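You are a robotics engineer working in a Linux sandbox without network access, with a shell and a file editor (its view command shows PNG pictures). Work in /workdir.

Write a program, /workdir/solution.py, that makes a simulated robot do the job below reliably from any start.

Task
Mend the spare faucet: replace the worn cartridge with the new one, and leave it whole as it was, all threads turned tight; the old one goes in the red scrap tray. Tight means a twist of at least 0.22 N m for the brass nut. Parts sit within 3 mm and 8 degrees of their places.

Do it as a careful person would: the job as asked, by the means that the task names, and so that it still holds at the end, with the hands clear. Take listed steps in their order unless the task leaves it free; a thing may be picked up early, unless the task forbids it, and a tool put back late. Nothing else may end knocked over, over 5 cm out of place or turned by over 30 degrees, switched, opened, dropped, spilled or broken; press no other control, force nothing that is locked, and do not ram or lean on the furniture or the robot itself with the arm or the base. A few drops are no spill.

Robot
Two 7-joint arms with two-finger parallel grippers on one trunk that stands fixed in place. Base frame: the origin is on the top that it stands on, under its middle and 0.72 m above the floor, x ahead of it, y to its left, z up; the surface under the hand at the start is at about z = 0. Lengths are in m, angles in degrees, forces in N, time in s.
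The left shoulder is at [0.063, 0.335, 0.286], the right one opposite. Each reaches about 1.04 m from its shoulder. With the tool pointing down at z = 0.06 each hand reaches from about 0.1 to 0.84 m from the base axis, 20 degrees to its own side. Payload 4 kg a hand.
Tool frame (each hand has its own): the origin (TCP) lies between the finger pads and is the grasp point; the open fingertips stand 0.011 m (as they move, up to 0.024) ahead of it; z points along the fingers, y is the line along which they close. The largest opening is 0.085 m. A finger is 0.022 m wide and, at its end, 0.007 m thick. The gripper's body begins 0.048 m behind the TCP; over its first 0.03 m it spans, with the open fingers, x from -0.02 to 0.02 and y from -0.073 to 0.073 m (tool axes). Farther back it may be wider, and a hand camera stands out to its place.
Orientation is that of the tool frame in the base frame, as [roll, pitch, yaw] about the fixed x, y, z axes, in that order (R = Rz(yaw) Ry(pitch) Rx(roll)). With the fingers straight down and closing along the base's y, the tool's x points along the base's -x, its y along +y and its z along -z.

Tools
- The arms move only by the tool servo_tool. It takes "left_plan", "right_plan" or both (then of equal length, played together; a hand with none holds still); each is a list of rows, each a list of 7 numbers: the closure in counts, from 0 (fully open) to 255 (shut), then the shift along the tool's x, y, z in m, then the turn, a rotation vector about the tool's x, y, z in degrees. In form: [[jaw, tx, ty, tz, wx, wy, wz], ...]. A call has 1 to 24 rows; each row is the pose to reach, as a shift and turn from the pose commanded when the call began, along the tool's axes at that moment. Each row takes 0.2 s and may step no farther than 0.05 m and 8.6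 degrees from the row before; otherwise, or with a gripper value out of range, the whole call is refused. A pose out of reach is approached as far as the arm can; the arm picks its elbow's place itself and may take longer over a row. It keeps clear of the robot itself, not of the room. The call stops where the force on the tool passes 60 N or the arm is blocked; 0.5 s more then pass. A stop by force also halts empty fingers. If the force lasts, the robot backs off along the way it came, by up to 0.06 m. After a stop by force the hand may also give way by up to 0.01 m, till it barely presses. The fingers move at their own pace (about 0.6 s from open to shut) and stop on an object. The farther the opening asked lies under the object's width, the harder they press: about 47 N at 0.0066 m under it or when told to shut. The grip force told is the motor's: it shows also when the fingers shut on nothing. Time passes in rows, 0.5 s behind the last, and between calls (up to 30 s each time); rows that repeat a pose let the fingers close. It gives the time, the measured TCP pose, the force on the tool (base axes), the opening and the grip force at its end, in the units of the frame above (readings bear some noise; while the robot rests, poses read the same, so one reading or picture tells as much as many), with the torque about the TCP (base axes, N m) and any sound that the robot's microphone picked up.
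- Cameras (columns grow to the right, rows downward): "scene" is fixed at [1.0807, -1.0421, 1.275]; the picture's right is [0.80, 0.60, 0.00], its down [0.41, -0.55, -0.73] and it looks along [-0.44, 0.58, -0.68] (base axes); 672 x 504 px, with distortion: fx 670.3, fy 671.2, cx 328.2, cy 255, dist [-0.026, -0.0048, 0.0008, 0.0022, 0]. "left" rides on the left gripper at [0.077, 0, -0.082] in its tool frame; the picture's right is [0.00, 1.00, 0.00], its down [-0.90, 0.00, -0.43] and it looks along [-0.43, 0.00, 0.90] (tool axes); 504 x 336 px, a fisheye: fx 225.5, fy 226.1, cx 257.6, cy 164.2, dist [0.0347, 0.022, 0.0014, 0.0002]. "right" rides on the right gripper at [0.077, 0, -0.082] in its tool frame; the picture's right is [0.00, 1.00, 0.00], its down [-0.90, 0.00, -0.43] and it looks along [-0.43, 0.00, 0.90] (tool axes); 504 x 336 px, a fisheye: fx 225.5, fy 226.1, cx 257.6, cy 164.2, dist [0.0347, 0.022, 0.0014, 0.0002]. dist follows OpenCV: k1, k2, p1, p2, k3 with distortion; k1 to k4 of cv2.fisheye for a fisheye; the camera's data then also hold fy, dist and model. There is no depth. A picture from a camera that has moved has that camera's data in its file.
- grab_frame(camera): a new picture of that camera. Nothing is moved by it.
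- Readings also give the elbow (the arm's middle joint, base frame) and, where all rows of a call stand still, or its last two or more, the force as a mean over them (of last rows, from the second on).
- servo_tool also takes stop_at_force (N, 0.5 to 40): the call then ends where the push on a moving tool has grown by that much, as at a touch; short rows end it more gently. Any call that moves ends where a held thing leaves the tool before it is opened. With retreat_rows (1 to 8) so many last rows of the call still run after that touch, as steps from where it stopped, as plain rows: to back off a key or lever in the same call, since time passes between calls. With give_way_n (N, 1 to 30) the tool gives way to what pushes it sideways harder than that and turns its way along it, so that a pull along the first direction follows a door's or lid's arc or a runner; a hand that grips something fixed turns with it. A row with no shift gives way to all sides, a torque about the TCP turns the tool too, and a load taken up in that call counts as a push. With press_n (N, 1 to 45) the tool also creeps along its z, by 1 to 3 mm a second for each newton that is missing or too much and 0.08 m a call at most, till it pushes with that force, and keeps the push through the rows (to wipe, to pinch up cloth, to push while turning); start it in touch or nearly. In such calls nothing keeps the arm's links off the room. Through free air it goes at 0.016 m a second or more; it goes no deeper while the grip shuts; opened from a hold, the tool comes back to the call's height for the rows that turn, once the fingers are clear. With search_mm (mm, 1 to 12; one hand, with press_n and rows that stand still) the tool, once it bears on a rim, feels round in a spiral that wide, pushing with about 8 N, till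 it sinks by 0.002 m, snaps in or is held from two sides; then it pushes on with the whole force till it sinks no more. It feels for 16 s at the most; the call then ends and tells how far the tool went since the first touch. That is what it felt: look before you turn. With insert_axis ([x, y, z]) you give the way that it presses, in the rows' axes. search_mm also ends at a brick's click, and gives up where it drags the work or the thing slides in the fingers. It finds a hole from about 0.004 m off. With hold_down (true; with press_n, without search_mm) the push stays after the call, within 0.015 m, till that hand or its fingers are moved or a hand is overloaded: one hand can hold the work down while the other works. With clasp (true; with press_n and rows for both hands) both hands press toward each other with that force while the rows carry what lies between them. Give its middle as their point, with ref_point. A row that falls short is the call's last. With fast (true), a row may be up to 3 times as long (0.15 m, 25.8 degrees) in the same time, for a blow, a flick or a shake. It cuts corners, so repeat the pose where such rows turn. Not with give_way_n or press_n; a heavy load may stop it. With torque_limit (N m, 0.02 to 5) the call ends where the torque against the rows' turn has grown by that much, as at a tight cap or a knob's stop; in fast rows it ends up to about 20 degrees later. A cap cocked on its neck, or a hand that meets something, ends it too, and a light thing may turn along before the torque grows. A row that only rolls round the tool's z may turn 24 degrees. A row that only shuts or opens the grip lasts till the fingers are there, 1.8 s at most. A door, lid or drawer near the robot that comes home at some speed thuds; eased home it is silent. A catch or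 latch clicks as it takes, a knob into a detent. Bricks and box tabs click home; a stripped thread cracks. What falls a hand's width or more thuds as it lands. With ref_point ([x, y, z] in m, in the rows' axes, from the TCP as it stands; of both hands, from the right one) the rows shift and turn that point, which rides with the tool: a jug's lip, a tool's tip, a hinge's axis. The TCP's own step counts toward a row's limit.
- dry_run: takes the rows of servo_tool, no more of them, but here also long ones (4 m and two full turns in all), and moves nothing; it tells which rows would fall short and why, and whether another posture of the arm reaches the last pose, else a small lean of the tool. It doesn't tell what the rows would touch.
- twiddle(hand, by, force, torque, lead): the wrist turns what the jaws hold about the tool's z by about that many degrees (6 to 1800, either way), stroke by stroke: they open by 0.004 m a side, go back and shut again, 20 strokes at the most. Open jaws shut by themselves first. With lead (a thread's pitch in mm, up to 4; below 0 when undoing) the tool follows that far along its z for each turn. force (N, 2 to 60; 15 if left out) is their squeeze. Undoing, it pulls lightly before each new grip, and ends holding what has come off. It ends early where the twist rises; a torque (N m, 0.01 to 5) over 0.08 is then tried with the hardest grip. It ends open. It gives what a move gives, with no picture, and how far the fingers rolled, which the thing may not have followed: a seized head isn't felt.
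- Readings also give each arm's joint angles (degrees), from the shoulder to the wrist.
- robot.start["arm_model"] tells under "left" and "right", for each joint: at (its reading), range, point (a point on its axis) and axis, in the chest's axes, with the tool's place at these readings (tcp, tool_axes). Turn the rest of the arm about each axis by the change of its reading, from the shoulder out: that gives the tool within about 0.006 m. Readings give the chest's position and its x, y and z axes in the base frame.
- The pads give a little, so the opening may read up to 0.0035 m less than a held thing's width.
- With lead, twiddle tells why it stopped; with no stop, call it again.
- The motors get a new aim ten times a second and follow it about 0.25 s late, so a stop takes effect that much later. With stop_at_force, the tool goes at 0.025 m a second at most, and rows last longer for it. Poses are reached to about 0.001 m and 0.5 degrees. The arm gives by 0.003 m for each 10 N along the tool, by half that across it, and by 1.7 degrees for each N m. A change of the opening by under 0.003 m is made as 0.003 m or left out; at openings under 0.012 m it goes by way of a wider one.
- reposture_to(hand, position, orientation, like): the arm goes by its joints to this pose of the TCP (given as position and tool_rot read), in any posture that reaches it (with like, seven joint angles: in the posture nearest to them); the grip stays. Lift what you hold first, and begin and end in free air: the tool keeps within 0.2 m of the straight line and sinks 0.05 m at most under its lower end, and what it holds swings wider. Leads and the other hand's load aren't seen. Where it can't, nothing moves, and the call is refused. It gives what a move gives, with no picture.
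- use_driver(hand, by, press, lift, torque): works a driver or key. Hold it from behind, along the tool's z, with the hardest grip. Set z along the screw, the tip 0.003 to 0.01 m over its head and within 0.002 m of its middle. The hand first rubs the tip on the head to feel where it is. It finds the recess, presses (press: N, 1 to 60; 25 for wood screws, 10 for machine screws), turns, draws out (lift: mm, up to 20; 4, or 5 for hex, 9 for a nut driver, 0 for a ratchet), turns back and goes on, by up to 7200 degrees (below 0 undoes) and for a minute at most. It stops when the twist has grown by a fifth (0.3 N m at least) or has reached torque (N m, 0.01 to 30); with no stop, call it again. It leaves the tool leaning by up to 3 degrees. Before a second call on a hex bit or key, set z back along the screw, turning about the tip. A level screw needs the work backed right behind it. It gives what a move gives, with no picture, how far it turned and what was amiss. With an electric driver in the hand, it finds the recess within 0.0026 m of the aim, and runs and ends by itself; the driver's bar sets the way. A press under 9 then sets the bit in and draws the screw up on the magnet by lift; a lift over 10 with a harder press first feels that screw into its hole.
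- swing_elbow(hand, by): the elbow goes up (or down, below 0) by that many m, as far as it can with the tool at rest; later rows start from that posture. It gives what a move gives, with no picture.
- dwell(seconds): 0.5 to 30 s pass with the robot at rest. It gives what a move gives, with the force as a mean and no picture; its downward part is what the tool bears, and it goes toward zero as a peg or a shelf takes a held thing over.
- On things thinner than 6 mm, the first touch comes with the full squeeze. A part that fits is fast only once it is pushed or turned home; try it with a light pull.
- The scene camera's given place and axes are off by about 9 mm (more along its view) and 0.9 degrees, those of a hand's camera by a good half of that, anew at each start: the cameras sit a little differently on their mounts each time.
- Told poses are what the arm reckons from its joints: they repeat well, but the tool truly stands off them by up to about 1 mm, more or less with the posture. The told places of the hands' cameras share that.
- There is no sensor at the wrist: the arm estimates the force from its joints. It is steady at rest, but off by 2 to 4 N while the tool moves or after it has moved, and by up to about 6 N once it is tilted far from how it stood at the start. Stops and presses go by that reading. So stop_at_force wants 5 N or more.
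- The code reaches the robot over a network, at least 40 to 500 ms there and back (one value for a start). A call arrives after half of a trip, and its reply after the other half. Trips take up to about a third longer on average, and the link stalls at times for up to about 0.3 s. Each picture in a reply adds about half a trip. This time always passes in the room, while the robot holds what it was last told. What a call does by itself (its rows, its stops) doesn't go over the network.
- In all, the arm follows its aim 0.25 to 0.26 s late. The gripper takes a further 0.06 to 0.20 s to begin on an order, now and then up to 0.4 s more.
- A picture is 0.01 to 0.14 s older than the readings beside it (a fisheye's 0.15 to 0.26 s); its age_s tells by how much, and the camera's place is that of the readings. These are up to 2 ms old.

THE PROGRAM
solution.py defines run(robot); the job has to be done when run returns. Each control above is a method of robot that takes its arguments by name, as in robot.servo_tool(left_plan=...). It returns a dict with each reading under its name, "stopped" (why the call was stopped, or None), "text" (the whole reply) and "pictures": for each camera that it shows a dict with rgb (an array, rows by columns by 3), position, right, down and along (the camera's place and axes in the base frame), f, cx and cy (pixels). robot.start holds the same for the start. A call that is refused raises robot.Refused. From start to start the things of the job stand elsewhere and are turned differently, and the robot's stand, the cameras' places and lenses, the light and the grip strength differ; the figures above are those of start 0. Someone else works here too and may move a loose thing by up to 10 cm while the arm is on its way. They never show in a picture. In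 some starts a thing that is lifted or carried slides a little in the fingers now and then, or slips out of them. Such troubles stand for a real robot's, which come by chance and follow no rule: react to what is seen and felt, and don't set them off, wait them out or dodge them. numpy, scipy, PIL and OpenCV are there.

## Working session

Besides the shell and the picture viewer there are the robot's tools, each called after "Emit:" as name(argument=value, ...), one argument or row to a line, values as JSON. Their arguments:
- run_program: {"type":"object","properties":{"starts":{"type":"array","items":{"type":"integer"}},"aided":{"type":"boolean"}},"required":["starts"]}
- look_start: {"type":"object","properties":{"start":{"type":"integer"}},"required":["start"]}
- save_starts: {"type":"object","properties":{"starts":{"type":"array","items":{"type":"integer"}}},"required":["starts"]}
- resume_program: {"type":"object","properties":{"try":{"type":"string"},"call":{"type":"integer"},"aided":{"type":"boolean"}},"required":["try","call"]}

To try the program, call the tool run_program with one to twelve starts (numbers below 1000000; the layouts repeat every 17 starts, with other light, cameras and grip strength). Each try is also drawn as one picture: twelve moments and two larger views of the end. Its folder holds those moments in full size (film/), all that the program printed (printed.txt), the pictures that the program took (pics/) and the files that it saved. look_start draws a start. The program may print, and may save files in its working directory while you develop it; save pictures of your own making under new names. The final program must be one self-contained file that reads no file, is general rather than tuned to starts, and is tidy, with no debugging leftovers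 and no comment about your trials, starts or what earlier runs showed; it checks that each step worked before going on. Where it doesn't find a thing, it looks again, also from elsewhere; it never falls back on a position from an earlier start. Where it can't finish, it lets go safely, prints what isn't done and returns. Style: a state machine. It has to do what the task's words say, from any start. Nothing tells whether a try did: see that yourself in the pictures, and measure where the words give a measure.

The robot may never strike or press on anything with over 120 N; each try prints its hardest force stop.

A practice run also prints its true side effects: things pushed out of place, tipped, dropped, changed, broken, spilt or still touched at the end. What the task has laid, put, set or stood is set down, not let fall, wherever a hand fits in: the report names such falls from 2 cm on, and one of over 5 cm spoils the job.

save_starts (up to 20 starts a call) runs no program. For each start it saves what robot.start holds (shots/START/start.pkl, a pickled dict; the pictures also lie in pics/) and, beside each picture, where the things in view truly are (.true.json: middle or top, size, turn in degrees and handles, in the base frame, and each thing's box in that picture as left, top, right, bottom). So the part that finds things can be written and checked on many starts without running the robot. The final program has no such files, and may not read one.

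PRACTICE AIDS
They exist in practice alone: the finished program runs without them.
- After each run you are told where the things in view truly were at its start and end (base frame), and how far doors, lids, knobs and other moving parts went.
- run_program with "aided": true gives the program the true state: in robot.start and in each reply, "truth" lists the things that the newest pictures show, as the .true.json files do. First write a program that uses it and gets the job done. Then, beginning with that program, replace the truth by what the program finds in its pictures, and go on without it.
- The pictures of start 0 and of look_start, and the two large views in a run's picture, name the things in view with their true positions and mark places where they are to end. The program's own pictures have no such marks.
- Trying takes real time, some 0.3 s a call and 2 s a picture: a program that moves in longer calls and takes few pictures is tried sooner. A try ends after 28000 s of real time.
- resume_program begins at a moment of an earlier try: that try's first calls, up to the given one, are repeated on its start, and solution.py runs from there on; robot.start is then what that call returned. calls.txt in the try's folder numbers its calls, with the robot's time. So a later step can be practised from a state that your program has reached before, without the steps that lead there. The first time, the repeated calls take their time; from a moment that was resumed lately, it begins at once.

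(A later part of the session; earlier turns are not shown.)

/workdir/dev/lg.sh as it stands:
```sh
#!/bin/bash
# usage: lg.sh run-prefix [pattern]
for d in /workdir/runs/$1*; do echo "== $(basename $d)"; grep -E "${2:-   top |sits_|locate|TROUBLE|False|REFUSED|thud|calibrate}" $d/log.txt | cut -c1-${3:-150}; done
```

Emit:
run_program(
  starts=[197,198,199,200],
  aided=true,
)

```text
start 197: the program ran to its end; ended at 224 s after 82 calls; force stops 0; side effects: none; picture: runs/048_start197/film.png
truly, at the start (base frame, m): spare faucet body middle [0.691, -0.137, 0.066], turned -12.0 degrees; new cartridge middle [0.204, -0.114, 0.045], turned 1.0 degrees; chrome dome middle [0.699, -0.098, 0.143], turned -12.0 degrees; chrome handle middle [0.692, -0.132, 0.173], turned -12.0 degrees; fct scrap top [0.362, -0.125, 0.004], turned 119.0 degrees; faucet leaflet middle [0.497, 0.192, 0.133], turned -18.0 degrees; red scrap tray middle [0.362, -0.125, 0.018], turned 119.0 degrees; white spares tray middle [0.203, -0.114, 0.006], turned 1.0 degrees
truly, at the end (base frame, m): spare faucet body middle [0.691, -0.137, 0.066], turned -12.0 degrees; new cartridge middle [0.204, -0.114, 0.045], turned 1.0 degrees; chrome dome middle [0.699, -0.098, 0.143], turned -12.0 degrees; chrome handle middle [0.473, -0.205, 0.017], turned 21.0 degrees; worn cartridge middle [0.7, -0.098, 0.129], turned -12.0 degrees; fct scrap top [0.362, -0.125, 0.004], turned 119.0 degrees; faucet leaflet middle [0.497, 0.192, 0.133], turned -18.0 degrees; red scrap tray middle [0.362, -0.125, 0.018], turned 119.0 degrees
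truly, parts that move: first nail slides from 0 (shut) to 17 (open) mm: 0 at the start, 0 to 0 on the way, 0 at the end
DROP ('handle', 'park') [ 0.68 -0.1   0.22]
park: emulated slip
hold_board: the right arm has no free way
hold_board: the right arm has no free way
hold_board: the right arm has no free way
hold_board: the right arm has no free way
STUCK
t 224 calls 82 cpu 5 worker right troubles 5

start 198: the program ran to its end; ended at 2649 s after 1047 calls; force stops 0; side effects: fct body is still touched; fct nut is still touched; picture: runs/048_start198/film.png
truly, at the start (base frame, m): spare faucet body middle [0.597, -0.125, 0.066], turned 41.0 degrees; new cartridge middle [0.173, -0.121, 0.045], turned -17.0 degrees; chrome dome middle [0.571, -0.094, 0.143], turned 41.0 degrees; chrome handle middle [0.594, -0.121, 0.173], turned 41.0 degrees; fct scrap top [0.331, -0.04, 0.004], turned 76.0 degrees; faucet leaflet middle [0.491, 0.223, 0.133], turned 6.0 degrees; red scrap tray middle [0.331, -0.04, 0.018], turned 76.0 degrees; white spares tray middle [0.172, -0.121, 0.006], turned -17.0 degrees
truly, at the end (base frame, m): spare faucet body middle [0.598, -0.116, 0.066], turned 45.0 degrees; new cartridge middle [0.571, -0.087, 0.129], turned 45.0 degrees; brass nut middle [0.57, -0.088, 0.139], turned -142.0 degrees; chrome dome middle [0.521, 0.051, 0.011], turned 54.0 degrees; chrome handle middle [0.441, -0.224, 0.017], turned 17.0 degrees; worn cartridge middle [0.332, -0.042, 0.045], turned -11.0 degrees; fct scrap top [0.331, -0.04, 0.004], turned 76.0 degrees; red scrap tray middle [0.331, -0.04, 0.018], turned 76.0 degrees; faucet leaflet middle [0.491, 0.223, 0.133], turned 6.0 degrees; white spares tray middle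 [0.172, -0.121, 0.006], turned -17.0 degrees
truly, parts that move: first nail slides from 0 (shut) to 17 (open) mm: 0 at the start, 0 to 0 on the way, 0 at the end
DROP ('handle', 'park') [ 0.57 -0.09  0.22]
park: emulated slip
take_off: the handle is not on the faucet
fetch: the handle is not where it was
DROP ('dome', 'park') [ 0.57 -0.09  0.21]
park: emulated slip
DROP ('nut', 'park') [ 0.54 -0.3   0.17]
park: emulated slip
DROP ('worn cartridge', 'scrap') [ 0.33 -0.04  0.17]
scrap: emulated slip
fetch: the right arm was stopped: stopped in row 7 (right hand): the held thing left the tool; the commanded pose is now the measured one
DROP ('new cartridge', 'deliver') [ 0.44 -0.16  0.19]
deliver: emulated slip
deliver: no grasp brings the new cartridge to its place
DROP ('nut', 'deliver') [ 0.57 -0.1   0.22]
deliver: emulated slip
unscrew: the right arm was stopped: stopped in row 3 (right hand): the torque grew by the amount asked; the commanded pose is now the measured one
unscrew: the right arm was stopped: stopped in row 3 (right hand): the torque grew by the amount asked; the commanded pose is now the measured one
unscrew: the right arm was stopped: stopped in row 3 (right hand): the torque grew by the amount asked; the commanded pose is now the measured one
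unscrew: the right arm was stopped: stopped in row 6 (right hand): the held thing left the tool; the commanded pose is now the measured one
STUCK
t 2649 calls 1046 cpu 153 worker right troubles 14

start 199: the program ran to its end; ended at 2071 s after 581 calls; force stops 0; side effects: fct scrap was pushed out of place; fct scrap is still touched; picture: runs/048_start199/film.png
truly, at the start (base frame, m): spare faucet body middle [0.675, -0.105, 0.066], turned 3.0 degrees; new cartridge middle [0.142, -0.111, 0.045], turned -1.0 degrees; chrome dome middle [0.672, -0.065, 0.143], turned 3.0 degrees; chrome handle middle [0.675, -0.1, 0.173], turned 3.0 degrees; fct scrap top [0.311, -0.075, 0.004], turned 121.0 degrees; faucet leaflet middle [0.437, 0.158, 0.133], turned 4.0 degrees; red scrap tray middle [0.311, -0.075, 0.018], turned 121.0 degrees
truly, at the end (base frame, m): spare faucet body middle [0.675, -0.105, 0.066], turned 3.0 degrees; new cartridge middle [0.114, -0.116, 0.045], turned 5.0 degrees; chrome dome middle [0.673, -0.065, 0.143], turned 3.0 degrees; chrome handle middle [0.301, -0.099, 0.014], turned -178.0 degrees; worn cartridge middle [0.674, -0.065, 0.129], turned 3.0 degrees; fct scrap top [0.22, -0.086, 0.004], turned 95.0 degrees; red scrap tray middle [0.22, -0.086, 0.018], turned 95.0 degrees; white spares tray middle [0.112, -0.116, 0.006], turned 5.0 degrees; faucet leaflet middle [0.437, 0.158, 0.133], turned 4.0 degrees; pine drawer box middle [0.58, 0.77, 0.179], turned 0.0 degrees
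truly, parts that move: first nail slides from 0 (shut) to 17 (open) mm: 0 at the start, 0 to 0 on the way, 0 at the end; second nail slides from 0 (shut) to 17 (open) mm: 0 at the start, 0 to 0 on the way, 0 at the end
DROP ('handle', 'park') [ 0.59 -0.1   0.2 ]
park: emulated slip
hand_over: the right arm was stopped: stopped (right hand): the held thing left the tool; the commanded pose is now the measured one
park: the left arm was stopped: stopped (left hand): the held thing left the tool; the commanded pose is now the measured one
nudge: no grasp brings the handle to its place
nudge: no grasp brings the handle to its place
fetch: the fingers met something on their way down
fetch: the fingers met something on their way down
fetch: the fingers met something on their way down
fetch: the fingers met something on their way down
STUCK
t 2071 calls 580 cpu 300 worker right troubles 9

start 200: the program ran to its end; ended at 3714 s after 1180 calls; force stops 0; side effects: fct new was dropped, not set down; fct nut was dropped, not set down; fct lever was dropped, not set down; picture: runs/048_start200/film.png
truly, at the start (base frame, m): spare faucet body middle [0.252, 0.062, 0.066], turned 148.0 degrees; new cartridge middle [0.7, 0.12, 0.045], turned 156.0 degrees; chrome dome middle [0.231, 0.028, 0.143], turned 148.0 degrees; chrome handle middle [0.25, 0.058, 0.173], turned 148.0 degrees; fct scrap top [0.512, 0.142, 0.004], turned 77.0 degrees; faucet leaflet middle [0.513, -0.23, 0.133], turned 166.0 degrees; red scrap tray middle [0.512, 0.142, 0.018], turned 77.0 degrees
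truly, at the end (base frame, m): spare faucet body middle [0.252, 0.062, 0.066], turned 148.0 degrees; new cartridge middle [0.23, 0.028, 0.129], turned 149.0 degrees; brass nut middle [0.231, 0.028, 0.135], turned -35.0 degrees; chrome dome middle [0.184, -0.281, 0.011], turned 127.0 degrees; chrome handle middle [0.096, -0.043, 0.017], turned -82.0 degrees; worn cartridge middle [0.51, 0.14, 0.045], turned 76.0 degrees; fct scrap top [0.512, 0.142, 0.004], turned 77.0 degrees; faucet leaflet middle [0.513, -0.23, 0.133], turned 166.0 degrees; pine drawer box middle [0.27, -0.77, 0.179], turned 180.0 degrees
truly, parts that move: first nail slides from 0 (shut) to 17 (open) mm: 0 at the start, 0 to 0 on the way, 0 at the end; second nail slides from 0 (shut) to 17 (open) mm: 0 at the start, 0 to 0 on the way, 0 at the end; fourth nail slides from 0 (shut) to 17 (open) mm: 0 at the start, 0 to 0 on the way, 0 at the end; third nail slides from 0 (shut) to 17 (open) mm: 0 at the start, 0 to 0 on the way, 0 at the end
DROP ('handle', 'park') [ 0.2  -0.04  0.21]
park: emulated slip
fetch: the left arm was stopped: stopped in row 8 (left hand): the held thing left the tool; the commanded pose is now the measured one
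hand_over: the left arm was stopped: stopped (left hand): the held thing left the tool; the commanded pose is now the measured one
DROP ('dome', 'park') [ 0.18 -0.08  0.19]
park: emulated slip
DROP ('nut', 'park') [ 0.13 -0.11  0.19]
park: emulated slip
DROP ('worn cartridge', 'scrap') [0.23 0.03 0.22]
scrap: emulated slip
fetch: the new cartridge is not in its place
fetch: the new cartridge is not in its place
fetch: the new cartridge is not in its place
DROP ('new cartridge', 'deliver') [0.23 0.03 0.24]
deliver: emulated slip
take_off: the new cartridge is not on the faucet
deliver: the left arm was stopped: stopped (left hand): the held thing left the tool; the commanded pose is now the measured one
deliver: the left arm was stopped: stopped (left hand): the held thing left the tool; the commanded pose is now the measured one
DROP ('nut', 'deliver') [ 0.13 -0.11  0.16]
deliver: emulated slip
DROP ('dome', 'deliver') [ 0.18 -0.08  0.17]
deliver: emulated slip
look_again: the dome is not found
look_again: the dome is not found
look_again: the dome is not found
look_again: the dome is not found
STUCK
t 3713 calls 1179 cpu 426 worker left troubles 19
```

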